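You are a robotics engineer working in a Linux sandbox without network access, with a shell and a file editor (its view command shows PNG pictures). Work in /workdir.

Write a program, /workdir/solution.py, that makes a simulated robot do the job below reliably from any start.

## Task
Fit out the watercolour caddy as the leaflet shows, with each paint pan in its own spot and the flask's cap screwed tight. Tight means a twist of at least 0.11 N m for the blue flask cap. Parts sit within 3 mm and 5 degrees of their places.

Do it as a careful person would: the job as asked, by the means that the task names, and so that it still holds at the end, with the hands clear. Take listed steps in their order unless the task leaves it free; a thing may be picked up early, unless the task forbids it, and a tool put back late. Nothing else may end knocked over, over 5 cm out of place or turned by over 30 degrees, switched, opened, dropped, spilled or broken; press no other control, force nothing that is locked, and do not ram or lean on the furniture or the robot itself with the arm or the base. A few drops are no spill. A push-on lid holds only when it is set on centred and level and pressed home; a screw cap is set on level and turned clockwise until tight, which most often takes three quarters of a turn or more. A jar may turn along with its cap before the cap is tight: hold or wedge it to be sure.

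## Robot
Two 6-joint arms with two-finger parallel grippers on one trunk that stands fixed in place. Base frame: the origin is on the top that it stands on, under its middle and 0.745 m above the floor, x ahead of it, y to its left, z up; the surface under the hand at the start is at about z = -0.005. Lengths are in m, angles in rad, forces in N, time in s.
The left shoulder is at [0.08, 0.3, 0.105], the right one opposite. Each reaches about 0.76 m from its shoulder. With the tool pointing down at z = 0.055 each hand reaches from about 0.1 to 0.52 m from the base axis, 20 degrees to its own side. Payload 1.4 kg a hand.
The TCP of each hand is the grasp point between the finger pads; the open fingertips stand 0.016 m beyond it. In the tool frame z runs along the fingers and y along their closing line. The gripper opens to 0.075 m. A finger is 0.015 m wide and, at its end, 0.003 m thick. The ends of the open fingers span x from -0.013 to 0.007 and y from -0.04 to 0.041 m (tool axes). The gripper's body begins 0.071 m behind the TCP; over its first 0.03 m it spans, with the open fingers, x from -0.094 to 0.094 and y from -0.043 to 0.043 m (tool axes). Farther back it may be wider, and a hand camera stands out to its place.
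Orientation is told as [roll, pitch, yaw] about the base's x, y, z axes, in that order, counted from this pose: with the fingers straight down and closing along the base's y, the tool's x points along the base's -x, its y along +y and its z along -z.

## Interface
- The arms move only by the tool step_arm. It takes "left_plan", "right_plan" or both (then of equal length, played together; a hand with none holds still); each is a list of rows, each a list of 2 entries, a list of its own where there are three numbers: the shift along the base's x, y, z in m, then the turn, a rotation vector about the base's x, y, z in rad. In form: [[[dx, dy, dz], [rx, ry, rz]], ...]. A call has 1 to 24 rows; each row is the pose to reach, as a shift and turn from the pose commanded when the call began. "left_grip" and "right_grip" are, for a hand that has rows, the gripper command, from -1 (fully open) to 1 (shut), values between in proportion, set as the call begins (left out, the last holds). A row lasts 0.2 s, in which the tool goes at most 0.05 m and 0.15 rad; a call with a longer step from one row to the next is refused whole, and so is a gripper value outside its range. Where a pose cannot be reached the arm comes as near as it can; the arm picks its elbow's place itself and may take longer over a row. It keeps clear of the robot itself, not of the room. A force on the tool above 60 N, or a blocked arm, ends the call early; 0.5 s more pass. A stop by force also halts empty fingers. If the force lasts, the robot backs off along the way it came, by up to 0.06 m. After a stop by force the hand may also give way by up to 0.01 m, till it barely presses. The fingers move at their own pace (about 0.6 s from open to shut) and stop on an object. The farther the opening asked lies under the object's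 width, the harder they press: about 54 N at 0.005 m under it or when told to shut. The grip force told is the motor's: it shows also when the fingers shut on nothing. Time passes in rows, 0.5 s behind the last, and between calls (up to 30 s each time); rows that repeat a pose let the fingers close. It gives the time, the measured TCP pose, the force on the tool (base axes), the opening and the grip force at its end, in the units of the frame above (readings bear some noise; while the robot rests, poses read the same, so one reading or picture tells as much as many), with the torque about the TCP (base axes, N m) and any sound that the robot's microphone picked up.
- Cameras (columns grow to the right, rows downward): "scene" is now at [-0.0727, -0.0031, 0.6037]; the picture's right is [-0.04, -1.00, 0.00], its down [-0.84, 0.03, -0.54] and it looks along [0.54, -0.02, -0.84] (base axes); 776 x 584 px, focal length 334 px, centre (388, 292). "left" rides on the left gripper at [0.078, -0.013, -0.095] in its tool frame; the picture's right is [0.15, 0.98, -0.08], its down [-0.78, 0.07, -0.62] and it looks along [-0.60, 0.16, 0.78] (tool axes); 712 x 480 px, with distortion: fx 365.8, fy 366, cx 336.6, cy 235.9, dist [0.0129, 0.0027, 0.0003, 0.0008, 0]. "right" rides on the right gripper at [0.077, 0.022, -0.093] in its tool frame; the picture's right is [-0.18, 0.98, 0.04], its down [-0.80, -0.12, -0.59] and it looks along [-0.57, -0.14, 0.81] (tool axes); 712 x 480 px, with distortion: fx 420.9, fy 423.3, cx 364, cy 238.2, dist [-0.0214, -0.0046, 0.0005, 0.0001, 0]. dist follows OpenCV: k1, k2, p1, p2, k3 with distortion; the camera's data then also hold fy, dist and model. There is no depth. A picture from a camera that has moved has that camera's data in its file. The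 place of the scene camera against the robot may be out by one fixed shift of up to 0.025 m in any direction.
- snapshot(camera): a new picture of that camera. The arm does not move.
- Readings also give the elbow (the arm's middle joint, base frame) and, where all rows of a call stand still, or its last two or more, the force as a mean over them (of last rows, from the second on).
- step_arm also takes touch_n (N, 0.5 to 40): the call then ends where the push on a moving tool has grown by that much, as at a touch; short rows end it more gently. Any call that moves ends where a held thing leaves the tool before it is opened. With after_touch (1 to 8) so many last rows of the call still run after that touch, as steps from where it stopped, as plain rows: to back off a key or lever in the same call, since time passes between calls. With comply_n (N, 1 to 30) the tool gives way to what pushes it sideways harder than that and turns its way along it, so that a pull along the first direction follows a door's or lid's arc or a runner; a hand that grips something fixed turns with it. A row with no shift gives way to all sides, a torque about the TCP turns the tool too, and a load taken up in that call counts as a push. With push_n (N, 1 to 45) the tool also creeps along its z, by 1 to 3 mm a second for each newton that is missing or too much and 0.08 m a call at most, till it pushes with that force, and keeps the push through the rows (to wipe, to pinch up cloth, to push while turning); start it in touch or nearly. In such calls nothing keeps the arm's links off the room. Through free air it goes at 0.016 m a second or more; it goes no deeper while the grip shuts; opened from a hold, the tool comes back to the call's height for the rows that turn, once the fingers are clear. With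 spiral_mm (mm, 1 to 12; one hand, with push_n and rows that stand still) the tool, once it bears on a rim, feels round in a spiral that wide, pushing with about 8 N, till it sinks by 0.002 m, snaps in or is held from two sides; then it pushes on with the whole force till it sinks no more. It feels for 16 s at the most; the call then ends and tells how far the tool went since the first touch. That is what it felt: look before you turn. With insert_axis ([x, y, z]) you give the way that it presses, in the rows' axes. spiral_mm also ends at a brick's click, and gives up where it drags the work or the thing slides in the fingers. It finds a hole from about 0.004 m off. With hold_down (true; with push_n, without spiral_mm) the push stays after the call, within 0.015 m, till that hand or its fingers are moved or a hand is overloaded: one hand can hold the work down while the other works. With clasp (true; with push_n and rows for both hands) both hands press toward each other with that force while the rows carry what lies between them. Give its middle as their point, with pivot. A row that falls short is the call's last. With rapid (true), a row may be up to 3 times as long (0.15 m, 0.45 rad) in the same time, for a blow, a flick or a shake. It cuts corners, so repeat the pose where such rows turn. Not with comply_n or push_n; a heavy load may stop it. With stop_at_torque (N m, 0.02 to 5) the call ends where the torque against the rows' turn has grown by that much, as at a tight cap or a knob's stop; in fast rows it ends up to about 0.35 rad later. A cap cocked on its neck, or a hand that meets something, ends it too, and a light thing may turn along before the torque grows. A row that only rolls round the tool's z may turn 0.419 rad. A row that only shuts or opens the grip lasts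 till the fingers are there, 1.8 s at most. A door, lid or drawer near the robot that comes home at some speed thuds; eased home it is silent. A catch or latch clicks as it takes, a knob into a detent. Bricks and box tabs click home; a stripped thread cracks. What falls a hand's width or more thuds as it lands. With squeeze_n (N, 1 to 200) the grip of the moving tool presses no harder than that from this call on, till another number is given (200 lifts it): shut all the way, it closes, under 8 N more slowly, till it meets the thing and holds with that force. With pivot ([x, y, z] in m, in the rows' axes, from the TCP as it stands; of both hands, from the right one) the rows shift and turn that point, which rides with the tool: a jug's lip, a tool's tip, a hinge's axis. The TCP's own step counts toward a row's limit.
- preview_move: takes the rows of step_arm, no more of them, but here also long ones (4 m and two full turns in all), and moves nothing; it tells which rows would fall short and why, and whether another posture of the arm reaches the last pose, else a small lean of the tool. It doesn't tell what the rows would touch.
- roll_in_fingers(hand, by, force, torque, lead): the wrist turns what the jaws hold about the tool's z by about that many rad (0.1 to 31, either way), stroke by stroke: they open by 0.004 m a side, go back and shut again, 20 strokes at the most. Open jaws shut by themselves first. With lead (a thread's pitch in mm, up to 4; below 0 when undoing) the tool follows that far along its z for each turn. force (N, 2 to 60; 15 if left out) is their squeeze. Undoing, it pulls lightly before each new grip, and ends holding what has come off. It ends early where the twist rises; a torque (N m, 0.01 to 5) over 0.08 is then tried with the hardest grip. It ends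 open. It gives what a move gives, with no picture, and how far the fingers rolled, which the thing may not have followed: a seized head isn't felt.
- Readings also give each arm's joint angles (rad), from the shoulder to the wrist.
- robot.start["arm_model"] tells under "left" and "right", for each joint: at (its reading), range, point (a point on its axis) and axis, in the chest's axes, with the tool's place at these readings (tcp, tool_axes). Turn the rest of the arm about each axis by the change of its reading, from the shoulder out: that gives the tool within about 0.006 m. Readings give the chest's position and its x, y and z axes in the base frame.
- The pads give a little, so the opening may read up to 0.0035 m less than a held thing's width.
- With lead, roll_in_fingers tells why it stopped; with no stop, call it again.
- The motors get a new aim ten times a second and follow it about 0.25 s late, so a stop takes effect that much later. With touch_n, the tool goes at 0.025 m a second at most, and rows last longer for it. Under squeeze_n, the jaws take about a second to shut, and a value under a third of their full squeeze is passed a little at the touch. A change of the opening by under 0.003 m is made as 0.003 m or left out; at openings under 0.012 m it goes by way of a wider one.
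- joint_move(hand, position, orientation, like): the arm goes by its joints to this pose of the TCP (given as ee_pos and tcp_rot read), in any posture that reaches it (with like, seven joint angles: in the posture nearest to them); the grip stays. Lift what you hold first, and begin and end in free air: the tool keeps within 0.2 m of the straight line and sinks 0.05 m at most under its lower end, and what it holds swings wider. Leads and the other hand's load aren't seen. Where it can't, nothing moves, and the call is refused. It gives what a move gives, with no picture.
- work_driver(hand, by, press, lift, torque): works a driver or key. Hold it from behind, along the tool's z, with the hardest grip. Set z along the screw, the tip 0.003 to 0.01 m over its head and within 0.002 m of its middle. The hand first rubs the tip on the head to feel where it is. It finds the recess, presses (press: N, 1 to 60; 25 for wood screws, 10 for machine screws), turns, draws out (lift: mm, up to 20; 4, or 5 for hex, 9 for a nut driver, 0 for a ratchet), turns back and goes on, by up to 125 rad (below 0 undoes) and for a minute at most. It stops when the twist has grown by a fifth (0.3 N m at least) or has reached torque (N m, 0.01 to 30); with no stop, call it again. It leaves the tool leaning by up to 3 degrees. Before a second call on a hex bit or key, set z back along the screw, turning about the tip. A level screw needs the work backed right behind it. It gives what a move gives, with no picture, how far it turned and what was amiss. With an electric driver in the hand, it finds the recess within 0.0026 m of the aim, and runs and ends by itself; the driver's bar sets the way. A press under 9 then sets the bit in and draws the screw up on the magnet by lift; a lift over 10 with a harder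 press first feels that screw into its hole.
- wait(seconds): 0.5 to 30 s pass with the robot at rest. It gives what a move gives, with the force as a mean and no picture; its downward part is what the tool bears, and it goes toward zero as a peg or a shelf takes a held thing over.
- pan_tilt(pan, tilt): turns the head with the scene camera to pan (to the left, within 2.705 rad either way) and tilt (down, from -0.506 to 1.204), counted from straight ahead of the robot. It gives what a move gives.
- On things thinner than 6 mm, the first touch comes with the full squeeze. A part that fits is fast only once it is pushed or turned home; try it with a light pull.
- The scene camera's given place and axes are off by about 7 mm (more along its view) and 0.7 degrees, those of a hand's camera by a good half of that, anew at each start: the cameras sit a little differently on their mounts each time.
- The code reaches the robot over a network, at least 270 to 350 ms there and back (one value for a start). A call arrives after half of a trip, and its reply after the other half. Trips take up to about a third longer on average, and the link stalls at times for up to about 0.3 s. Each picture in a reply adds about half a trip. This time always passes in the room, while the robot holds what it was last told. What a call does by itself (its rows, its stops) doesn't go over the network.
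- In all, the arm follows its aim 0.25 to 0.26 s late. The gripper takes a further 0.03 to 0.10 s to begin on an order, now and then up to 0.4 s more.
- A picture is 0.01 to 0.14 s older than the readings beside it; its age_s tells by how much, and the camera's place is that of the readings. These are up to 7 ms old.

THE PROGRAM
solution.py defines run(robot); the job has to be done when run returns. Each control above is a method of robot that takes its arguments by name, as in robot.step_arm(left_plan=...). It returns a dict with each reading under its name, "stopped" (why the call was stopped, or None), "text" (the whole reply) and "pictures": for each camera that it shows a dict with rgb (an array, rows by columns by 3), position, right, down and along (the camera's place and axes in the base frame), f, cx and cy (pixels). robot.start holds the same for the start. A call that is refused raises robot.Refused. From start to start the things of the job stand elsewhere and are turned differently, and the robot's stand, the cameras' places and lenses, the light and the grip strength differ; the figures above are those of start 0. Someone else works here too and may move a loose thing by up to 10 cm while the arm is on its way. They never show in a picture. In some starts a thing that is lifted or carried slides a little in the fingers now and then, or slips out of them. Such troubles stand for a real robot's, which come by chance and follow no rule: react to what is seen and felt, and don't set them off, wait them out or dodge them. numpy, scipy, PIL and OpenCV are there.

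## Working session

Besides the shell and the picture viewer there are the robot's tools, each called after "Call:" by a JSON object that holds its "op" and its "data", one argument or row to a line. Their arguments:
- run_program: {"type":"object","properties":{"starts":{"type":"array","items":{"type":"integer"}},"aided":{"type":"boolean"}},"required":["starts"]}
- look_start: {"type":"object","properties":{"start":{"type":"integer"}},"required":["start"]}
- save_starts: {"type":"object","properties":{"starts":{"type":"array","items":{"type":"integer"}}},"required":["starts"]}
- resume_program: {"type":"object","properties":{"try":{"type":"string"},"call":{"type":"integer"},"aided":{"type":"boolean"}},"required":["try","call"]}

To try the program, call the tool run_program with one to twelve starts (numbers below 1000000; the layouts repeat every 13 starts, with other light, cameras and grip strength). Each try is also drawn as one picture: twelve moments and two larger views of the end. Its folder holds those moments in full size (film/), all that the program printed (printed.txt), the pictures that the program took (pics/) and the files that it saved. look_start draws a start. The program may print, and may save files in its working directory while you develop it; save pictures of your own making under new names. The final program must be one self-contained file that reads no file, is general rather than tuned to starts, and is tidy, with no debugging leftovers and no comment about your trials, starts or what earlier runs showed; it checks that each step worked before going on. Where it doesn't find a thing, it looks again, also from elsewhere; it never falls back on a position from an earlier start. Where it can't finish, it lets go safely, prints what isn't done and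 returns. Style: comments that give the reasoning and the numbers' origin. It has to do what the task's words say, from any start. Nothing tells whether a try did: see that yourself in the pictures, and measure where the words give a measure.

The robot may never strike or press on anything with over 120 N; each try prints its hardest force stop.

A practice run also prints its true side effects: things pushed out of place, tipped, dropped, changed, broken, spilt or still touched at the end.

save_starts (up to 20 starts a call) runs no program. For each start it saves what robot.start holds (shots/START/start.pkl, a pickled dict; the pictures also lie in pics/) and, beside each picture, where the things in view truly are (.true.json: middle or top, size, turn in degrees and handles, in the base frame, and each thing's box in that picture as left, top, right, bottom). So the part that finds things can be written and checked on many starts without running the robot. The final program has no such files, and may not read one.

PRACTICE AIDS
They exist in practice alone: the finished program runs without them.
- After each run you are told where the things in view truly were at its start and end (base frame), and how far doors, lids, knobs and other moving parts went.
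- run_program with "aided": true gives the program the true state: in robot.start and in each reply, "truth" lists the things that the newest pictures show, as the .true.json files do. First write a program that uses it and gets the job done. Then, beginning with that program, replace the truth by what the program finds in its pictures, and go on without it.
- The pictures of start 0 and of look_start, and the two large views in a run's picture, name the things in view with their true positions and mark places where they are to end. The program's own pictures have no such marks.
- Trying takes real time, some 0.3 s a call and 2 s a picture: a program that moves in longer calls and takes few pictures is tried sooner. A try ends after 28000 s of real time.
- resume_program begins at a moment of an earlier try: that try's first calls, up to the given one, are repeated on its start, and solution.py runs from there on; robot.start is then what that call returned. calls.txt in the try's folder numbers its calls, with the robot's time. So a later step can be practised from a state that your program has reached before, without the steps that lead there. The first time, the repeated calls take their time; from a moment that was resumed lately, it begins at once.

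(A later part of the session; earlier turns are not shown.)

```bash
cd /workdir && ls src dev runs | head -100 && wc -l src/* dev/dbg.py dev/x3.py && cat dev/dbg.py dev/x3.py dev/build.py
```

```text
dev:
P.pkl
base.py
build.py
cad.pkl
colours.pkl
d_parts_G.py
dbg.py
e1.py
e2.py
ed.py
fake.py
fing.pkl
map_39.pkl
map_40.pkl
map_41.pkl
map_42.pkl
map_43.pkl
map_44.pkl
map_45.pkl
map_47.pkl
map_48.pkl
map_49.pkl
mont.py
obs.pkl
st.py
t1.py
t10.py
t11.py
t12.py
t13.py
t14.py
t15.py
t16.py
t17.py
t18.py
t19.py
t2.py
t20.py
t21.py
t22.py
t23.py
t24.py
t25.py
t26.py
t27.py
t3.py
t4.py
t5.py
t6.py
t7.py
t8.py
t9.py
things.pkl
truth.pkl
u.py
viewposes.pkl
vis0.py
x1.py
x2.py
x3.py
x4.py

runs:
002_start1
003_start3
004_start3
004_start4
005_start13
005_start14
005_start16
005_start19
005_start23
005_start25
006_start26
006_start27
006_start32
006_start35
007_start26
007_start27
007_start32
007_start35
008_start28
008_start30
008_start33
009_start39
009_start40
009_start41
009_start42
009_start43
009_start44
009_start45
009_start47
009_start48
009_start49
010_start52
010_start54
010_start55
011_start55
012_start52
  119 src/a_geom.py
   73 src/b_edges.py
  203 src/c_view.py
  139 src/d_parts.py
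  212 src/e_arm.py
  124 src/f_calib.py
  206 src/g_find.py
   96 src/h_plan.py
  262 src/i_job.py
   60 dev/dbg.py
   14 dev/x3.py
 1508 total
import pickle, time as _time, sys as _sys
np.set_printoptions(precision=3, suppress=True, linewidth=220)
_LOG = None; _CALLS = [0]; _STORE = []
def note(*a):
    global _LOG
    if _LOG is None: _LOG = open('notes.txt', 'w') if 'runs' in __import__('os').getcwd() else _sys.stdout
    print(f'[{_CALLS[0]}]', *[round(x, 3) if isinstance(x, float) else x for x in a], file=_LOG, flush=True)
def store(*a):
    with open('store.pkl', 'ab') as f: pickle.dump((_CALLS[0],) + a, f)
class Counted:
    def __init__(s, r): s.r = r; s.start = r.start; s.Refused = r.Refused; s.last = r.start; s.truth = r.start.get('truth')
    def __getattr__(s, n):
        def f(**kw):
            r = getattr(s.r, n)(**kw); _CALLS[0] += 1; s.last = r if n != 'snapshot' else s.last
            if n == 'snapshot': _PIC[0] = r['pictures'][kw['camera']]
            if n == 'snapshot' and r.get('truth'): s.truth = r['truth']
            for l in r['text'].split('\n'):
                if n != 'snapshot' and not l.startswith(('left_', 'right_', 'time_s', 'chest', 'head pan', 'left joints allow', 'right joints allow')) and l.strip(): note('TEXT', l)
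            return r
        return f
_PIC = [None]
def packed():
    return {k: (cv2.imencode('.jpg', np.asarray(v), [1, 96, cv2.IMWRITE_JPEG_SAMPLING_FACTOR, cv2.IMWRITE_JPEG_SAMPLING_FACTOR_444])[1] if k == 'rgb' else v) for k, v in _PIC[0].items()}
TAG = ['']
def checkpoint(job, name):
    keep = job.robot; job.robot = None
    for a in job.arms: a.robot = None; a.sample_view.image = None
    def plain(o):
        if isinstance(o, (Job, Arm, Workplace, Thing, View)): return {'__c': type(o).__name__, **{k: plain(v) for k, v in o.__dict__.items()}}
        if isinstance(o, Kind): return {'__k': o.name}
        if isinstance(o, Grip): return {"__g": tuple(o)}
        if isinstance(o, list): return [plain(v) for v in o]
        if isinstance(o, dict): return {k: plain(v) for k, v in o.items()}
        return o
    store('check', name, plain(job)); note('CHECKPOINT', name, 'cpu %.0f' % _time.process_time(), 't %.0f' % keep.last['time_s'])
    job.robot = keep
    for a in job.arms: a.robot = keep
def revive(state, robot):
    kinds = {n: Kind(n, state['map']['unit']) for n in Kind.TABLE}
    def back(o):
        if isinstance(o, dict) and '__k' in o: return kinds[o['__k']]
        if isinstance(o, dict) and '__c' in o:
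            r = object.__new__(globals()[o['__c']]); r.__dict__.update({k: back(v) for k, v in o.items() if k != '__c'}); return r
        if isinstance(o, dict) and "__g" in o: return Grip(*o["__g"])
        if isinstance(o, list): return [back(v) for v in o]
        if isinstance(o, dict): return {k: back(v) for k, v in o.items()}
        return o
    job = back(state); job.robot = robot
    for a in job.arms: a.robot = robot
    if job.busy: job.busy = [a for a in job.arms if a.side == job.busy.side][0]
    for k in ("load", "target"):
        if getattr(job, k, None): setattr(job, k, min(job.map.things, key=lambda t: np.abs(t.pose - getattr(job, k).pose).sum()))
    return job
def true_offset(job, name):
    T = job.robot.truth or (); c = [t for t in T if 'caddy' in t['name']]
    key = {'far': 'rack', 'near': 'rack'}.get(name.split()[0], name.replace(' pan', ' paint'))
    if not c: return None
    c = c[0]; C = upright((*c['centre'][:2], c['foot_top_z'][0]), np.radians(c['yaw'] + 90))
    o = [(((carry(inverse(C), (*t['centre'][:2], t['foot_top_z'][0])) - SEATS[name] * job.map.unit) * 1e3).round(1), t['tilt']) for t in T if key in t['name']]
    return ('TRUE', *min(o, key=lambda e: np.linalg.norm(e[0]))) if o else None
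def run(robot):
    cv2.setNumThreads(1)
    job = Job(Counted(robot)); job.calibrate(); checkpoint(job, 'calib')
    job.survey(job.map.spots()); job.map.outline_area(); checkpoint(job, 'survey')
    print('missing', [k.name for k in job.map.missing()])
    for name in STEPS:
        for _ in range(2):
            try: job.fit_in(name); break
            except Trouble as e:
                print(_CALLS[0], name, str(e)[:150]); note('TROUBLE', e); checkpoint(job, 'trouble')
                try: job.recover()
                except Trouble as e: print('again', e); return
        checkpoint(job, name)
    job.park(job.busy)
import sys,glob,re
parts=[open(f).read().strip('\n') for f in sorted(glob.glob('/workdir/src/*.py'))]
text='\n\n\n'.join(parts)+'\n'
if sys.argv[1:]==['final']:
    text=''.join(l for l in text.splitlines(True) if not l.rstrip().endswith('#dbg'))
else:
    text+='\n\n'+open('/workdir/dev/dbg.py').read()+''.join('\n\n'+open(f).read() for f in sys.argv[1:])
compile(text,'solution.py','exec'); open('/workdir/solution.py','w').write(text); print(len(text.splitlines()),'lines')
```

```bash
cd /workdir && cat src/a_geom.py src/b_edges.py src/c_view.py
```

```text
from collections import namedtuple
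from copy import copy
from functools import lru_cache

import cv2
import numpy as np
from scipy.optimize import least_squares, linear_sum_assignment

MM = 0.001
DEG = np.pi / 180
X, Y, Z = np.eye(3)


class Trouble(Exception):
    """A step did not go as planned; the message says how."""


# ---------------------------------------------------------------- poses (4 x 4 matrices)

def turn(vector):
    return cv2.Rodrigues(np.asarray(vector, float))[0]


def frame(position=(0, 0, 0), rotation=None):
    pose = np.eye(4)
    pose[:3, 3] = position
    if rotation is not None:
        pose[:3, :3] = rotation
    return pose


def upright(position, yaw=0.0):
    return frame(position, turn(Z * yaw))


def inverse(pose):
    return frame(-pose[:3, :3].T @ pose[:3, 3], pose[:3, :3].T)


def carry(pose, points):
    return np.asarray(points) @ pose[:3, :3].T + pose[:3, 3]


def twist(six):
    return frame(six[:3], turn(six[3:]))


def untwist(pose):
    return np.concatenate([pose[:3, 3], cv2.Rodrigues(pose[:3, :3])[0].ravel()])


def difference(a, b):
    """Shift and turn, in the outer frame's axes, that take pose a to pose b."""
    return untwist(frame(b[:3, 3] - a[:3, 3], b[:3, :3] @ a[:3, :3].T))


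def nudged(pose, shift=(0, 0, 0), rotation=(0, 0, 0)):
    """The pose shifted, and turned about its own origin, in the outer frame's axes."""
    return frame(pose[:3, 3] + shift, turn(rotation) @ pose[:3, :3])


def blend(a, b, part):
    step = difference(a, b) * part
    return nudged(a, step[:3], step[3:])


def yaw_of(pose):
    return np.arctan2(pose[1, 0] - pose[0, 1], pose[0, 0] + pose[1, 1])


def tilt_of(pose):
    return np.arccos(np.clip(pose[2, 2], -1, 1))


def wrapped(angle, period=2 * np.pi):
    return (angle + period / 2) % period - period / 2


def from_axes(position, axes):
    """Pose from rounded axes, made orthogonal again."""
    u, _, vt = np.linalg.svd(np.array(axes, float).T)
    return frame(position, u @ vt)


def trust(shift_mm, turn_deg):
    """Information matrix of a pose known to these standard deviations (one, or one per axis)."""
    return np.diag(np.r_[np.ones(3) * shift_mm * MM, np.ones(3) * turn_deg * DEG] ** -2.0)


def grid(*axes):
    return np.stack(np.meshgrid(*axes, indexing='ij'), -1).reshape(-1, len(axes))


class Solid:
    """A box or cylinder that stands on its pose's origin."""

    def __init__(self, pose, size, round_=False):
        self.pose, self.size, self.radius = pose, size, size[0] / 2 * round_

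    def top(self):
        return self.pose[2, 3] + self.size[2]

    def distance(self, points):
        """How far the points are from it, below zero inside. What lies under it counts as inside."""
        local = (points - self.pose[:3, 3]) @ self.pose[:3, :3]
        beyond = np.abs(local[:, :2]) - self.size[:2] / 2 + self.radius
        beside = np.linalg.norm(beyond.clip(0), axis=1) + beyond.max(1).clip(None, 0) - self.radius
        return np.maximum(beside, local[:, 2] - self.size[2])

    def hides(self, eye, points):
        origin = (eye - self.pose[:3, 3]) @ self.pose[:3, :3]
        rays = (points - eye) @ self.pose[:3, :3] + 1e-12
        a, b = (self.size * (-0.5, -0.5, 0) - origin) / rays, (self.size * (0.5, 0.5, 1) - origin) / rays
        enter, leave = np.minimum(a, b).max(1), np.maximum(a, b).min(1)
        return (enter < leave) & (enter < 0.995) & (leave > 0)


def clearance(points, solids):
    return min((solid.distance(points).min() for solid in solids), default=np.inf)
# ---------------------------------------------------------------- edge models
# A model is a table of samples along a thing's edges. Columns: point, tangent, the normals of
# the two faces that meet there, the direction of the darker side (zero if it may be either), and
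# a flag for rounded surfaces, whose samples show only where they lie on the outline.

NOWHERE = np.zeros(3)


def edge(a, b, face1, face2, dark=NOWHERE, rounded=False, step=3.0):
    a, b = np.array(a, float), np.array(b, float)
    length = np.linalg.norm(b - a)
    count = max(1, round(length / step))
    points = a + (np.arange(count)[:, None] + 0.5) / count * (b - a)
    return np.c_[points, np.tile(np.r_[(b - a) / length, face1, face2, dark, rounded], (count, 1))]


def sides(centre, size, inset=0.0):
    """The four sides of a level rectangle: start, end and outward normal."""
    for out, along in ((X, Y), (-X, Y), (Y, X), (-Y, X)):
        middle = np.array(centre, float) + out * np.r_[size, 0] / 2
        half = along * (np.r_[size, 0] / 2 - inset)
        yield middle - half, middle + half, out


def rim(centre, size, step=3.0):
    """Rim of a rectangular hollow, or of a dark patch: it is darker inside than outside."""
    return np.vstack([edge(a, b, Z, Z, -out, step=step) for a, b, out in sides(centre, size, 1.0)])


def block(size, height, step=3.0, rounded=False):
    edges = []
    for a, b, out in sides((0, 0, 0), size, 1.0):
        edges += [edge(a + Z * height, b + Z * height, Z, out, rounded=rounded, step=step),
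                  edge(a, b, out, out, step=step)]
    for sx in (-1, 1):
        for sy in (-1, 1):
            foot = np.array([sx * size[0] / 2, sy * size[1] / 2, 0])
            edges.append(edge(foot + Z, foot + Z * (height - 1), X * sx, Y * sy, step=step))
    return np.vstack(edges)


def ring(centre, radius, kind, count=32):
    """A level circle: the 'top' or 'foot' edge of a cylinder, or the rim of a 'hollow'."""
    angles = (np.arange(count) + 0.5) * 2 * np.pi / count
    out = np.c_[np.cos(angles), np.sin(angles), np.zeros(count)]
    up = np.tile(Z, (count, 1))
    faces = {'top': (up, out, 0 * out), 'foot': (out, out, 0 * out), 'hollow': (up, up, -out)}[kind]
    return np.c_[(out * radius + centre, np.cross(Z, out)) + faces + (np.zeros(count),)]


def mantle(profile, centre=NOWHERE, first=0.0, span=2 * np.pi, step=3.0):
    """A surface turned about the vertical, from (height, radius) pairs, in facets of 10 degrees."""
    facet = 10 * DEG
    out = lambda angle: np.array([np.cos(angle), np.sin(angle), 0])
    edges = []
    for (z0, r0), (z1, r1) in zip(profile, profile[1:]):
        slope = Z * (r0 - r1) / (z1 - z0)
        for angle in np.arange(first + facet / 2, first + span, facet):
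            edges.append(edge(centre + out(angle) * r0 + Z * z0, centre + out(angle) * r1 + Z * z1,
                              out(angle - facet / 2) + slope, out(angle + facet / 2) + slope,
                              rounded=True, step=step))
    return np.vstack(edges)


def moved(edges, pose):
    result = edges.copy()
    result[:, :15] = (edges[:, :15].reshape(-1, 3) @ pose[:3, :3].T).reshape(-1, 15)
    result[:, :3] += pose[:3, 3]
    return result


def scaled(edges, factor):
    return np.c_[edges[:, :3] * factor, edges[:, 3:]]
# ---------------------------------------------------------------- pictures

def orientation_field(image, valid, blur):
    """Edge direction as a doubled angle, of length near 1 on any clear edge, whatever its contrast.

    Clutter of mixed directions averages out in it. 0.03 per pixel in log colour is about three
    times the cameras' grain.
    """
    log = np.log(cv2.GaussianBlur(image, (0, 0), 0.7) + 25)
    gx, gy = cv2.Sobel(log, -1, 1, 0, scale=0.125), cv2.Sobel(log, -1, 0, 1, scale=0.125)
    xx, yy, xy = (cv2.transform(product, np.ones((1, 3))) for product in (gx * gx, gy * gy, gx * gy))
    weight = valid / (xx + yy + np.float32(0.03 ** 2))
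    return cv2.GaussianBlur(cv2.merge([(xx - yy) * weight, 2 * xy * weight]), (0, 0), blur)


def doubled(normals):
    return np.stack([normals[..., 0] ** 2 - normals[..., 1] ** 2, 2 * normals[..., 0] * normals[..., 1]], -1)


class View:
    """One picture. `pose` is the camera's place in the world, as well as it is known."""

    def __init__(self, picture):
        self.image = cv2.GaussianBlur(np.asarray(picture['rgb'], np.float32), (0, 0), 0.6)
        self.focal = np.array([picture['f'], picture.get('fy', picture['f'])], float)
        self.centre = np.array([picture['cx'], picture['cy']], float)
        self.dist = np.array(picture.get('dist', np.zeros(5)), float)
        self.pose = from_axes(picture['position'], [picture['right'], picture['down'], picture['along']])
        self.valid = np.zeros(self.image.shape[:2], np.uint8)
        self.valid[4:-4, 4:-4] = 1

    def pixels(self, points):
        """Pixels of points given in the camera's frame."""
        depth = np.maximum(points[..., 2], 1e-3)
        x, y = np.clip(points[..., 0] / depth, -3, 3), np.clip(points[..., 1] / depth, -3, 3)
        k1, k2, p1, p2, k3 = self.dist
        r2 = np.minimum(x * x + y * y, 2.0)
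        gain = 1 + r2 * (k1 + r2 * (k2 + r2 * k3))
        return np.stack([x * gain + 2 * p1 * x * y + p2 * (r2 + 2 * x * x),
                         y * gain + p1 * (r2 + 2 * y * y) + 2 * p2 * x * y], -1) * self.focal + self.centre

    def project(self, points):
        return self.pixels(carry(inverse(self.pose), points))

    def shows(self, pixels):
        height, width = self.valid.shape
        index = np.rint(pixels).astype(int)
        return self.valid[index[..., 1].clip(0, height - 1), index[..., 0].clip(0, width - 1)] > 0

    def colours(self, pixels):
        grid = np.asarray(pixels, np.float32)
        found = cv2.remap(self.image, grid.reshape(-1, grid.shape[-2], 2), None, cv2.INTER_LINEAR,
                          borderMode=cv2.BORDER_REPLICATE)
        return found.reshape(grid.shape[:-1] + (3,))

    def hide(self, pixels, margin):
        """Leave the convex hull of these pixels out of all measuring."""
        hull = cv2.convexHull(np.rint(pixels).astype(np.int32))
        cv2.fillConvexPoly(self.valid, hull, 0)
        if margin:
            cv2.polylines(self.valid, [hull], True, 0, 2 * margin)


class Trace:
    """The samples of an edge model that show in a view, with their pixels and normals."""

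    def __init__(self, view, edges, pose, blockers=()):
        seen = moved(edges, inverse(view.pose) @ pose)
        points = seen[:, :3]
        front1, front2 = (seen[:, 6:9] * points).sum(1) < 0, (seen[:, 9:12] * points).sum(1) < 0
        facing = np.where(seen[:, 15] > 0, front1 != front2, front1 | front2)
        self.possible = max(1, facing.sum())
        keep = np.flatnonzero(facing & (points[:, 2] > 0.02) & view.shows(view.pixels(points)))
        for solid in blockers:
            keep = keep[~solid.hides(view.pose[:3, 3], carry(pose, edges[keep, :3]))]
        seen, points = seen[keep], points[keep]
        self.index, self.points, self.pixels = keep, edges[keep, :3], view.pixels(points)
        tangent = view.pixels(points + 1e-4 * seen[:, 3:6]) - self.pixels
        self.tangent = tangent / (np.linalg.norm(tangent, axis=1, keepdims=True) + 1e-12)
        self.normal = self.tangent[:, ::-1] * [-1, 1]
        self.signed = np.abs(seen[:, 12:15]).sum(1) > 0
        darkward = view.pixels(points + 1e-4 * seen[:, 12:15]) - self.pixels
        self.normal[(darkward * self.normal).sum(1) < 0] *= -1

    def snap(self, view, reach):
        """Offset (pixels) and contrast of the likeliest picture edge within reach of each sample."""
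        across = np.arange(-int(np.ceil(reach)) - 2, int(np.ceil(reach)) + 3)
        along = np.array([-2.25, -0.75, 0.75, 2.25])
        grid = (self.pixels[:, None, None] + along[:, None, None] * self.tangent[:, None, None]
                + across[:, None] * self.normal[:, None, None])
        profile = view.colours(grid).mean(1)
        slope = (profile[:, 2:] - profile[:, :-2]) / (profile.mean((1, 2), keepdims=True) + 25)
        response = np.where(self.signed[:, None], -slope.mean(2), np.sqrt((slope ** 2).mean(2)))
        before, here, after = response[:, :-2], response[:, 1:-1], response[:, 2:]
        merit = (((here >= before) & (here > after)) * np.sqrt(np.maximum(here, 0))
                 * np.exp(-(across[2:-2] / reach) ** 2))
        best = np.arange(len(merit)), merit.argmax(1)
        fine = 0.5 * (before - after)[best] / np.minimum((before - 2 * here + after)[best], -1e-9)
        found = merit[best] > 0
        return np.where(found, across[2:-2][best[1]] + fine, 0), np.where(found, here[best], 0)


class Fit:
    """The pose at which an edge model lies best on a view, starting from an expected pose.

    `prior` is the expected pose's information matrix, in the model's axes. The result holds the
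    pose, the share of the visible samples that met an edge (`quality`), the share of the model
    that is visible (`seen`), and what the picture alone tells about the pose (`information`).
    """

    def __init__(self, view, edges, expected, prior, blockers=(), start=None, reaches=(6, 4, 2.5, 2)):
        self.pose = expected if start is None else start
        self.quality, self.seen, self.count, self.information = 0.0, 0.0, 0, np.zeros((6, 6))
        to_camera = inverse(view.pose)
        for reach in reaches:
            self.trace = trace = Trace(view, edges, self.pose, blockers)
            self.count, self.seen = len(trace.index), len(trace.index) / trace.possible
            if self.count < 6:
                self.quality = 0.0
                return
            offset, contrast = trace.snap(view, reach)
            targets = trace.pixels + offset[:, None] * trace.normal
            # An edge of 4 % contrast, just above the grain, counts half.
            clear = contrast ** 2 / (contrast ** 2 + 0.04 ** 2)
            for _ in range(2):
                in_camera = to_camera @ self.pose
                points = carry(in_camera, trace.points)
                miss = ((targets - view.pixels(points)) * trace.normal).sum(1)
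                gain = trace.normal * view.focal / points[:, 2:]
                push = np.c_[gain, -(gain * points[:, :2]).sum(1) / points[:, 2]] @ in_camera[:3, :3]
                jacobian = np.c_[push, np.cross(trace.points, push)]
                weighted = jacobian.T * (clear / (1 + (miss / (0.3 * reach)) ** 2))
                self.information = weighted @ jacobian
                drift = untwist(inverse(expected) @ self.pose)
                step = np.linalg.solve(self.information + prior, weighted @ miss - prior @ drift)
                self.pose = self.pose @ twist(step)
            self.miss, self.clear = miss - jacobian @ step, clear
            self.quality = float((clear * (np.abs(self.miss) < 1.0)).mean())


def likeliest(view, edges, poses, blur, count=1):
    """Those of the given poses at which most of a model's edges lie along the picture's edges."""
    field = orientation_field(view.image, view.valid, blur)
    edges = edges[::len(edges) // 150 + 1]
    scores = []
    for batch in np.array_split(inverse(view.pose) @ poses, len(poses) // 500 + 1):
        rotations = batch[:, :3, :3].transpose(0, 2, 1)
        points = edges[:, :3] @ rotations + batch[:, None, :3, 3]
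        pixels = view.pixels(points)
        tangent = view.pixels(points + 1e-3 * edges[:, 3:6] @ rotations) - pixels
        wanted = -doubled(tangent / (np.linalg.norm(tangent, axis=2, keepdims=True) + 1e-12))
        scores.append((cv2.remap(field, pixels.astype(np.float32), None, cv2.INTER_NEAREST) * wanted).sum((1, 2)))
    return [poses[i] for i in np.argsort(-np.concatenate(scores))[:count]]


def offsets(shifts, turns):
    """All combinations of these shifts (mm) along and turns (degrees) about x, y and z, as poses."""
    return np.array([twist(step) for step in grid(*shifts, *turns) * np.repeat((MM, DEG), 3)])


def search(view, edges, expected, prior, blockers, around):
    """The best fit from the expected pose and from the likeliest of the offsets around it."""
    starts, visible = [expected], edges[Trace(view, edges, expected, blockers).index]
    if len(visible) > 5:
        starts += likeliest(view, visible, expected @ around, 1.5, 3)
    return max((Fit(view, edges, expected, prior, blockers, start) for start in starts), key=lambda fit: fit.quality)


class Plan:
    """A view resampled as a map of the level plane at a given height."""

    def __init__(self, view, centre, half, height, cell):
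        self.cell, self.height = cell, height
        self.corner = np.asarray(centre)[:2] - half
        xs, ys = (np.arange(0, 2 * h, cell) for h in np.ones(2) * half)
        grid = np.stack(np.broadcast_arrays(self.corner[0] + xs, self.corner[1] + ys[:, None], height), -1)
        pixels = view.project(grid)
        self.image, self.valid = view.colours(pixels), view.shows(pixels).astype(np.float32)
        self.field = cv2.split(orientation_field(self.image, self.valid, 1.0))

    def match(self, edges, yaws, count, apart, within=1.0):
        """The best places (score, x, y, yaw) for a model's level edges, `within` of the map's middle."""
        radius = int(np.abs(edges[:, :2]).max() * 1.42 / self.cell) + 2
        best, best_yaw = np.full(self.valid.shape, -1.0), np.zeros(self.valid.shape)
        for yaw in yaws:
            turned = moved(edges, upright(NOWHERE, yaw))
            column, row = np.rint(turned[:, :2] / self.cell).astype(int).T + radius
            score = 0
            for channel, wanted in zip(self.field, doubled(np.c_[-turned[:, 4], turned[:, 3]]).T):
                kernel = np.zeros((2 * radius + 1,) * 2, np.float32)
                np.add.at(kernel, (row, column), wanted / len(edges))
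                score = score + cv2.filter2D(channel, -1, kernel, borderType=cv2.BORDER_CONSTANT)
            best_yaw[score > best] = yaw
            best = np.maximum(best, score)
        rows, columns = np.indices(best.shape)
        best[np.hypot(rows - best.shape[0] / 2, columns - best.shape[1] / 2) * self.cell > within] = -1
        places = []
        for _ in range(count):
            row, column = np.unravel_index(best.argmax(), best.shape)
            places.append((best[row, column], *(self.corner + self.cell * np.array([column, row])),
                           best_yaw[row, column]))
            cv2.circle(best, (int(column), int(row)), int(apart / self.cell), -1.0, -1)
        return places
```

```bash
cd /workdir && cat src/d_parts.py src/e_arm.py
```

```text
# ---------------------------------------------------------------- the hand (mm, tool axes)
# Measured on the fingers' outlines in the hand cameras' pictures; `out` is the distance outward
# from a finger's inner face.

def finger_edges(opening):
    edges = []
    for side in (1, -1):
        at = lambda x, out, z: np.array([x, side * (opening / MM / 2 + out), z])
        inward = -side * Y
        edges += [edge(at(6.8, 3.2, 14), at(7.0, 7.1, -8.4), X, X, inward),
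                  edge(at(7.0, 8.5, -13.4), at(7.1, 18.3, -37.1), X, X, inward),
                  edge(at(6.8, 1.0, 16), at(6.8, 1.9, 16), X, X, -Z, step=0.45),
                  edge(at(4.2, 0, 16), at(-3.8, 0, 16), inward, inward, -Z, step=2),
                  edge(at(-8.6, 0.1, 13.4), at(-49.7, 2.1, -35), inward, inward, -inward, step=5)]
    return scaled(np.vstack(edges), MM)


def finger_section(side, opening, z, count=2):
    """Points round a finger at height z of the tool."""
    heights = (-55, -40, -11, 16)
    xs = np.linspace(np.interp(z, heights, (-66, -54, -29.4, -6.4)), 7, count)
    outs = np.interp(z, heights, (2, 2, 1, 0)), np.interp(z, heights, (24, 19.5, 7.6, 2.9))
    return np.array([(x, side * (opening / MM / 2 + out), z) for x in xs for out in outs]) * MM


def hide_hand(view, tool, opening):
    for side in (1, -1):
        for heights in ((16, -11), (-11, -40, -55)):
            view.hide(view.project(carry(tool, np.vstack([finger_section(side, opening, z) for z in heights]))), 4)
    rail = np.array([(x, y, z) for x in (-90, 22) for y in (-65, 65) for z in (-55, -80)]) * MM
    view.hide(view.project(carry(tool, rail)), 4)


@lru_cache(64)
def hand_points(opening):
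    """Points on the fingers, on their rail and under the gripper's body and camera."""
    fingers = [finger_section(side, opening, z, 4 + (16 - z) // 7)
               for side in (1, -1) for z in (16, 11, 6, 0, -7, -15, -24, -34, -45)]
    rail = grid(np.linspace(-66, 22, 7), np.linspace(-60, 60, 9), [-55])
    body = grid(np.linspace(-94, 100, 12), np.linspace(-43, 43, 6), [-71])
    return np.vstack(fingers + [rail * MM, body * MM])


# ---------------------------------------------------------------- the things (mm at size 1)
# Measured by fitting edges in pictures from many sides. At one start all things are larger or
# smaller by the same factor. A thing's origin is the middle of its foot. The caddy's x points away
# from the robot, its y to the left.

DECK = 20  # height of the caddy's top face
# Middle, size and depth of the caddy's pockets.
POCKETS = {'far rack': ((72.1, 44.9), (41.2, 161.3), 6), 'near rack': ((15.05, 44.9), (41.2, 161.3), 6),
           'dish': ((-45.95, 84.9), (41.3, 77.4), 6), 'eraser': ((-45.9, -5.2), (27.2, 41.0), 6),
           'flask': ((66.0, -95.3), (35.0, 35.0), 12), 'cup': ((-18.0, -95.25), None, 10)}
POCKET_EDGES = {name: rim((*centre, DECK), size, 5) if size else ring((*centre, DECK), 22.57, 'hollow')
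                for name, (centre, size, _) in POCKETS.items()}
DECK_EDGES = np.vstack([edge(a, b, Z, Z, step=6) for a, b, _ in sides((0, 0, DECK), (210, 280), 2)])
CADDY_EDGES = np.vstack([DECK_EDGES, *POCKET_EDGES.values()])
# Middle and box of the caddy's body, its two brass cradles and the brush's two end stops.
CADDY_SOLIDS = [((0, 0), (210, 280, DECK)), ((-91, 50), (20, 8, DECK + 13)), ((-91, -30), (20, 8, DECK + 13)),
                ((-91, 94), (20, 3, DECK + 14)), ((-91, -94), (20, 3, DECK + 14))]
CELL_PITCH, CELL_DEPTH = 26.04, 6.0
BRUSH_PROFILE = [(-90, 0.8), (-80, 4.3), (-70, 5.9), (-62, 5.3), (-38, 5.7), (66, 5.9), (90, 2.7)]

# What the leaflet shows: the pans of each rack from left to right, and the order of the steps.
PANS = {'far rack': ('yellow', 'orange', 'red', 'pink', 'purple', 'blue'),
        'near rack': ('teal', 'green', 'beige', 'brown', 'grey', 'black')}
STEPS = [*PANS, *(f'{colour} pan' for row in PANS.values() for colour in row),
         'flask', 'cap', 'eraser', 'dish', 'cup', 'brush']
# Where each part's foot belongs in the caddy. All lie along its axes, the brush's hairs to the right.
SEATS = {name: np.array([*centre, DECK - depth]) for name, (centre, _, depth) in POCKETS.items()}
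SEATS.update({f'{colour} pan': SEATS[rack] + (0, (2.5 - cell) * CELL_PITCH, 16 - CELL_DEPTH)
              for rack, row in PANS.items() for cell, colour in enumerate(row)})
SEATS.update(cap=SEATS['flask'] + 52 * Z, brush=np.array([-91, 0, DECK + 4.0]))


def part_edges(name):
    """A part's edge model, and the height of those of its edges that it is searched by."""
    if name == 'rack':
        cells = [rim((0, (cell - 2.5) * CELL_PITCH, 15.5), (33, 21.8), 4) for cell in range(6)]
        return np.vstack([block((39.6, 160), 15.5, 4)] + cells), 15.5
    if name == 'pan':
        # The paint stands 1 mm proud. Beside it, the shell's upper edge shows only on the outline.
        near = [edge(a, b, out, out, -out, step=2.7) for a, b, out in sides(14.6 * Z, (29.6, 18.5), 1)]
        far = [edge(a, b, Z, out, rounded=True, step=2.7) for a, b, out in sides(15.7 * Z, (29.3, 18.2), 1)]
        return np.vstack([block((32, 21), 14.6, 2.7, True)] + near + far), 15
    if name == 'eraser':
        return block((24.3, 39), 17.4, 2.7), 17.4
    if name == 'dish':
        return np.vstack([block((40, 76), 17.4, 2.7)] + [ring((0, y, 17.3), 15.5, 'hollow') for y in (-18, 18)]), 17.4
    if name == 'cap':
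        return np.vstack([ring(16.4 * Z, 12.6, 'top'), ring(NOWHERE, 12.9, 'foot'),
                          mantle([(2, 12.75), (14, 12.75)])]), 16.4
    if name == 'cup':
        # Its shiny wall mirrors the board and hardly shows against it, so it has few samples.
        return np.vstack([ring(37.7 * Z, 21.9, 'top', 40), ring(37.7 * Z, 18.8, 'hollow', 48),
                          ring(NOWHERE, 21, 'foot', 16), mantle([(8, 21.9), (35, 21.9)], step=4.5)]), 37.7
    if name == 'flask':
        # Its shoulder is rounded, so the near edges show farther inward than the far ones.
        corners = [mantle([(14, 2.5), (48, 2.5)], turn(Z * first) @ (14.1, 14.1, 0), first, np.pi / 2, 4)
                   for first in np.arange(4) * np.pi / 2]
        far = [edge(a, b, Z, out, rounded=True, step=2.2) for a, b, out in sides(50.1 * Z, (32.5, 32.5), 2.5)]
        near = [edge(a, b, out, out, -Z, step=2.2) for a, b, out in sides(50.1 * Z, (31, 31), 2.5)]
        foot = [edge(a, b, out, out, step=5) for a, b, out in sides(NOWHERE, (32, 32), 2.5)]
        neck = [ring(63.9 * Z, 4.9, 'top', 20), mantle([(57, 5.95), (62, 5.95)], step=2)]
        return np.vstack(corners + far + near + foot + neck), 50.1
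    bands = [ring(height * Z, radius, 'foot', 20) for height, radius in ((-62, 5.3), (-38.5, 5.7), (90, 2.7))]
    return moved(np.vstack([mantle(BRUSH_PROFILE)] + bands), frame(6 * Z, turn(-X * np.pi / 2))), 6


class Kind:
    """A sort of part, in metres at this start's size."""

    # Box, degrees after which it looks the same (0 if round), depth of its seat, and height of
    # the fingertips over its foot: they must stay above the seat's rim.
    TABLE = {'rack': ((40, 160, 16), 180, 6, 9.0), 'pan': ((32, 21, 15.5), 180, CELL_DEPTH, 8.5),
             'flask': ((34, 34, 51), 90, 12, 20), 'cap': ((26, 26, 17), 0, 12, 5.0),
             'eraser': ((26, 40, 18), 180, 6, 9.5), 'dish': ((40, 76, 18), 180, 6, 9.5),
             'cup': ((44, 44, 38), 0, 10, 16), 'brush': ((12, 180, 12), 360, 9, 0.5)}

    def __init__(self, name, unit):
        box, period, depth, tips = self.TABLE[name]
        self.name, self.unit, self.count = name, unit, sum(step.split()[-1] == name for step in STEPS)
        self.box, self.period, self.depth, self.tips = np.array(box) * unit, period * DEG, depth * unit, tips * unit
        edges, level = part_edges(name)
        flat = (np.abs(edges[:, 2] - level) < 0.9) & (np.abs(edges[:, 5]) < 0.1)
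        self.edges, self.outline, self.level = scaled(edges, unit), scaled(edges[flat], unit), level * unit

    def solids(self, pose):
        neck = [Solid(pose, np.array([13, 13, 64]) * self.unit, True)] if self.name == 'flask' else []
        return [Solid(pose, self.box, not self.period)] + neck

    def twins(self, pose):
        """All poses in which the part looks as it does in this one."""
        return [pose @ upright(NOWHERE, yaw) for yaw in np.arange(0, 6.28, self.period or 15 * DEG)]

    def sole(self):
        """Points spread over its foot."""
        points = grid(*(np.linspace(-side / 2, side / 2, int(side / 0.008) + 2) for side in self.box[:2]), [0])
        return points if self.period else points[np.linalg.norm(points, axis=1) < 0.55 * self.box[0]]
# ---------------------------------------------------------------- one arm
# The world frame is nearly the base frame, but with z = 0 on the board and tied to the caddy as
# first seen. Each arm learns its own errors against that frame. Paths are lists of joint angles.

JOINTS = [0, 1, 3, 4, 5, 6]  # the third of the seven readings is a dummy
# A joint rests this far behind its command, the shoulder the more the farther it reaches (per m),
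# and the link this much farther behind the motor. All were measured in small moves to and fro.
FRICTION = np.array([6.3, 2.0, 9.0, 10.0, 10.5, 7.5]) / 1000
FRICTION_BY_REACH = np.array([0, 33, 0, 0, 0, 0]) / 1000
BACKLASH = np.array([2.3, 0.6, 0.0, 1.4, 1.8, 1.0]) / 1000
# An arm's errors, typical value and spread: shift of the base (3), offsets of the joints (6),
# their sag per metre of the hand's lever (6), and shift of the TCP on the hand (3).
TYPICAL_ERRORS = np.r_[np.zeros(9), 0, 0.015, 0.04, 0.1, 0.02, 0, np.zeros(3)]
ERROR_SPREAD = np.r_[[0.02] * 3, 0.03, 0.02, 0.025, [0.045] * 3, 1e-4, 0.015, 0.03, 0.03, 0.03, 1e-4, [0.0015] * 3]
HAND_CENTRE = np.array([-35, 0, -85]) * MM
HAND_CORNERS = np.vstack([grid([115], (-25, 0, 25), [-95]), grid((22, -17, -55, -94), (-65, 0, 65), [-55])]) * MM
FULL_OPENING = 75 * MM
TIP = 16 * MM  # from the TCP to the fingertips
DOWN = np.diag([-1.0, 1.0, -1.0])


def pointing(position, yaw, lean=0.0, side=0.0):
    """Tool pose with the fingers down, the camera facing along `yaw`, leant ahead and sideways."""
    return frame(position, turn(Z * yaw) @ turn(-Y * lean) @ turn(X * side) @ DOWN)


class Arm:
    def __init__(self, robot, side):
        self.robot, self.side = robot, side
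        model, chest = robot.start['arm_model'][side], np.array(robot.start['chest position'])
        self.rest = np.array(model['at'])[JOINTS]
        # The margin to the joints' ends leaves room for the friction's lead.
        self.low, self.high = (np.array(model['range'])[JOINTS] + (0.03, -0.03)).T
        self.points, axes = np.array(model['point'])[JOINTS] + chest, np.array(model['axis'])[JOINTS]
        self.axes = axes / np.linalg.norm(axes, axis=1, keepdims=True)
        self.rest_tool = from_axes(chest + model['tcp'], model['tool_axes'])
        self.screws = np.zeros((6, 4, 4))
        self.screws[:, :3, :3] = np.cross(np.eye(3), self.axes[:, None])
        self.screws[:, :3, 3] = np.cross(self.points, self.axes)
        self.errors = TYPICAL_ERRORS.copy()
        self.sample_view = View(robot.start['pictures'][side])
        self.mount = inverse(self.rest_tool) @ self.sample_view.pose
        hide_hand(self.sample_view, self.rest_tool, FULL_OPENING)
        self.sense = np.zeros(6)  # the way each joint last moved, from -1 to 1
        self.aim, self.aim_known = self.rest_tool, False  # the command that rows are counted from
        self.read(robot.start)

    def read(self, reply):
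        self.motors = np.array(reply[self.side + '_joint angles'])[JOINTS]
        self.q = self.motors - BACKLASH * self.sense
        self.opening = reply[self.side + '_opening']
        self.force, self.moment = np.array(reply[self.side + '_wrist_force']), np.array(reply[self.side + '_moment'])

    def chain(self, q):
        """Tool pose and Jacobian as the robot itself reckons them."""
        angles = (q - self.rest)[:, None, None]
        links = np.eye(4) + np.sin(angles) * self.screws + (1 - np.cos(angles)) * (self.screws @ self.screws)
        for i in range(1, 6):
            links[i] = links[i - 1] @ links[i]
        tool = links[5] @ self.rest_tool
        axes = np.einsum('ijk,ik->ij', links[:, :3, :3], self.axes)
        points = np.einsum('ijk,ik->ij', links[:, :3, :3], self.points) + links[:, :3, 3]
        return tool, np.vstack([np.cross(axes, tool[:3, 3] - points).T, axes.T])

    def true_chain(self, q):
        """Tool pose and Jacobian in the world, with the arm's errors taken into account."""
        shift, offsets, sags, tcp = np.split(self.errors, [3, 9, 15])
        tool, jacobian = self.chain(q + offsets)
        centre = tool[:3, :3] @ HAND_CENTRE
        sag = jacobian @ (-sags * (jacobian[2] + jacobian[3] * centre[1] - jacobian[4] * centre[0]))
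        return nudged(tool, shift + sag[:3] + tool[:3, :3] @ tcp, sag[3:]), jacobian

    def tool(self, q=None):
        return self.true_chain(self.q if q is None else q)[0]

    def base(self):
        return (self.points[0] + self.errors[:3]) * (1, 1, 0)

    def bearing(self, position):
        offset = position - self.base()
        return np.arctan2(offset[1], offset[0])

    def leeway(self, q):
        """How far a posture is from the joints' ends, or, at 0.1 m to the radian, from the arm's own foot.

        By preview_move, the robot keeps the hand 0.06 m from the foot's axis, and 0.08 m on its left.
        """
        corners = (carry(self.chain(q)[0], HAND_CORNERS) - self.points[0]).T
        room = np.hypot(corners[0], corners[1] - corners[1].clip(0, 0.02)).min() - 0.06
        return min((q - self.low).min(), (self.high - q).min(), room / 0.1)

    def solve(self, pose, near=None):
        """Joint angles for a tool pose, or None."""
        if near is None:
            bearing = self.bearing(carry(pose, HAND_CENTRE))
            near = np.array([-bearing, 0.4, 1.6, 1.1, np.pi / 2, wrapped(yaw_of(pose @ frame(rotation=DOWN)) - bearing)])
        q = np.array(near, float)
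        for _ in range(15):
            tool, jacobian = self.true_chain(q)
            miss = difference(tool, pose)
            if np.abs(miss).max() < 3e-5:
                return q if self.leeway(q) > 0 else None
            step = np.linalg.solve(jacobian.T @ jacobian + 1e-6 * np.eye(6), jacobian.T @ miss)
            q += step * min(1, 0.5 / np.abs(step).max())
        return None

    def raised(self, q, rise):
        """Joint angles with the TCP that much higher, the tool leaning as little as the reach needs."""
        pose = nudged(self.tool(q), Z * max(rise, 0))
        return least_squares(lambda angles: difference(self.tool(angles), pose) * (50, 50, 50, 1, 1, 1),
                             np.clip(q, self.low, self.high), bounds=(self.low, self.high), max_nfev=12).x

    def through(self, poses):
        """Joint angles for a row of poses that begins near the present one."""
        path = [self.q]
        for pose in poses:
            path.append(self.solve(pose, path[-1]))
            if path[-1] is None:
                raise Trouble(f'the {self.side} arm cannot reach there')
        return path[1:]

    def rows(self, corners, stride):
        """Rows from the present angles through the corners, ending gently so that no joint overshoots."""
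        corners = np.array([self.q] + list(corners))
        lengths = [0.0]
        for a, b in zip(corners, corners[1:]):
            motion = self.chain((a + b) / 2)[1] @ (b - a)
            # A row may hold 0.05 m or 0.15 rad, hence the third.
            lengths.append(max(np.linalg.norm(motion[:3]), np.linalg.norm(motion[3:]) / 3, 1e-6))
        along = np.cumsum(lengths)
        marks = [0.0]
        while marks[-1] < along[-1]:
            left = along[-1] - marks[-1]
            step = min(stride, 0.012 + marks[-1], 0.002 + 0.6 * left)
            marks.append(min(marks[-1] + step, along[along > marks[-1]][0]))
        return np.array([np.interp(marks[1:], along, joint) for joint in corners.T]).T

    def lose_aim(self):
        self.aim, self.aim_known = self.chain(self.motors)[0], False

    def send(self, poses, opening=None, **options):
        if opening is not None:
            options[self.side + '_grip'] = float(np.clip(1 - 2 * opening / FULL_OPENING, -1, 1))
        plan = [difference(self.aim, pose).reshape(2, 3).tolist() for pose in poses]
        reply = self.robot.step_arm(**{self.side + '_plan': plan}, **options)
        self.read(reply)
        self.aim = poses[-1]
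        if reply['stopped'] or 'out of reach' in reply['text']:
            note('STOP', self.side, reply['stopped'])  #dbg
            self.lose_aim()
        if reply['stopped'] or np.linalg.norm((self.chain(self.motors)[0] - poses[-1])[:3, 3]) > 30 * MM:
            raise Trouble(f"the {self.side} arm was stopped: {reply['stopped'] or 'it fell short'}")

    def relax(self, opening=None, **options):
        """Stop pushing on anything, and set the fingers."""
        self.send([self.chain(self.motors)[0]], opening, **options)
        note('grip', self.side, 'w %.1f' % (self.opening * 1e3), self.force, self.moment)  #dbg

    def play(self, rows, free=True, **options):
        """Play rows of joint angles, leading each joint by its friction while it moves.

        After a move through free air, what is left of the error corrects the command.
        """
        start, goal, lead, commands = self.q, rows[-1], np.zeros(6), []
        for before, q in zip([start, *rows], [*rows, goal]):
            self.sense, lead = np.clip((self.sense, lead) + (q - before) / 0.002, -1, 1)
            reach = np.linalg.norm((self.chain(q)[0][:3, 3] - self.points[0])[:2])
            commands.append(q + BACKLASH * self.sense + lead * (FRICTION + FRICTION_BY_REACH * reach))
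        poses = [self.aim]
        for command in commands + [goal + BACKLASH * self.sense]:
            last, pose = poses[-1], self.chain(command)[0]
            step = difference(last, pose)
            parts = int(max(np.linalg.norm(step[:3]) / 0.048, np.linalg.norm(step[3:]) / 0.145)) + 1
            poses += [blend(last, pose, (part + 1) / parts) for part in range(parts)]
        for chunk in np.array_split(poses[1:], (len(poses) + 22) // 24):
            self.send(chunk, **options)
        miss = self.q - goal
        note('play', self.side, len(poses), free, (miss * 1e3).round(1), (difference(self.tool(goal), self.tool()) * 1e3).round(1), self.force, 'w %.1f' % (self.opening * 1e3))  #dbg
        if free:
            # A joint that was hardly driven may rest anywhere within its friction, which tells nothing.
            driven = (np.abs(lead) == 1) & (np.abs(goal - start) > 0.03)
            within = np.clip(miss, -0.02, 0.02)
            shift = self.chain(self.q)[1] @ (miss - within + driven * within * (0.25 if self.aim_known else 1.0))
            self.aim, self.aim_known = nudged(self.aim, shift[:3], shift[3:]), self.aim_known or driven.sum() > 3

    def move(self, corners, stride=0.04, **options):
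        self.play(self.rows(corners, stride), **options)

    def settle(self, pose, **options):
        """Go to a nearby pose, and again if the joints' friction leaves more than their usual 1 mm."""
        for _ in range(3):
            self.move(self.through([pose]), 0.02, **options)
            miss = difference(pose, self.tool())
            if np.linalg.norm(miss[:3] * (1, 1, 0.6)) < 1.2 * MM and np.linalg.norm(miss[3:]) < 0.8 * DEG:
                break

    def would_see(self, q, points):
        """Which of the points the camera would show past the open fingers."""
        in_camera = carry(inverse(self.tool(q) @ self.mount), points)
        return self.sample_view.shows(self.sample_view.pixels(in_camera)) & (in_camera[:, 2] > 0)

    def snapshot(self):
        view = View(self.robot.snapshot(camera=self.side)['pictures'][self.side])
        view.pose = self.tool() @ self.mount
        return view

    def look(self):
        view = self.snapshot()
        view.side = self.side
        hide_hand(view, self.tool(), self.opening)
        store('view', self.side, TAG[0], view.pose, self.tool(), self.opening, self.robot.truth, packed())  #dbg
        return view
```

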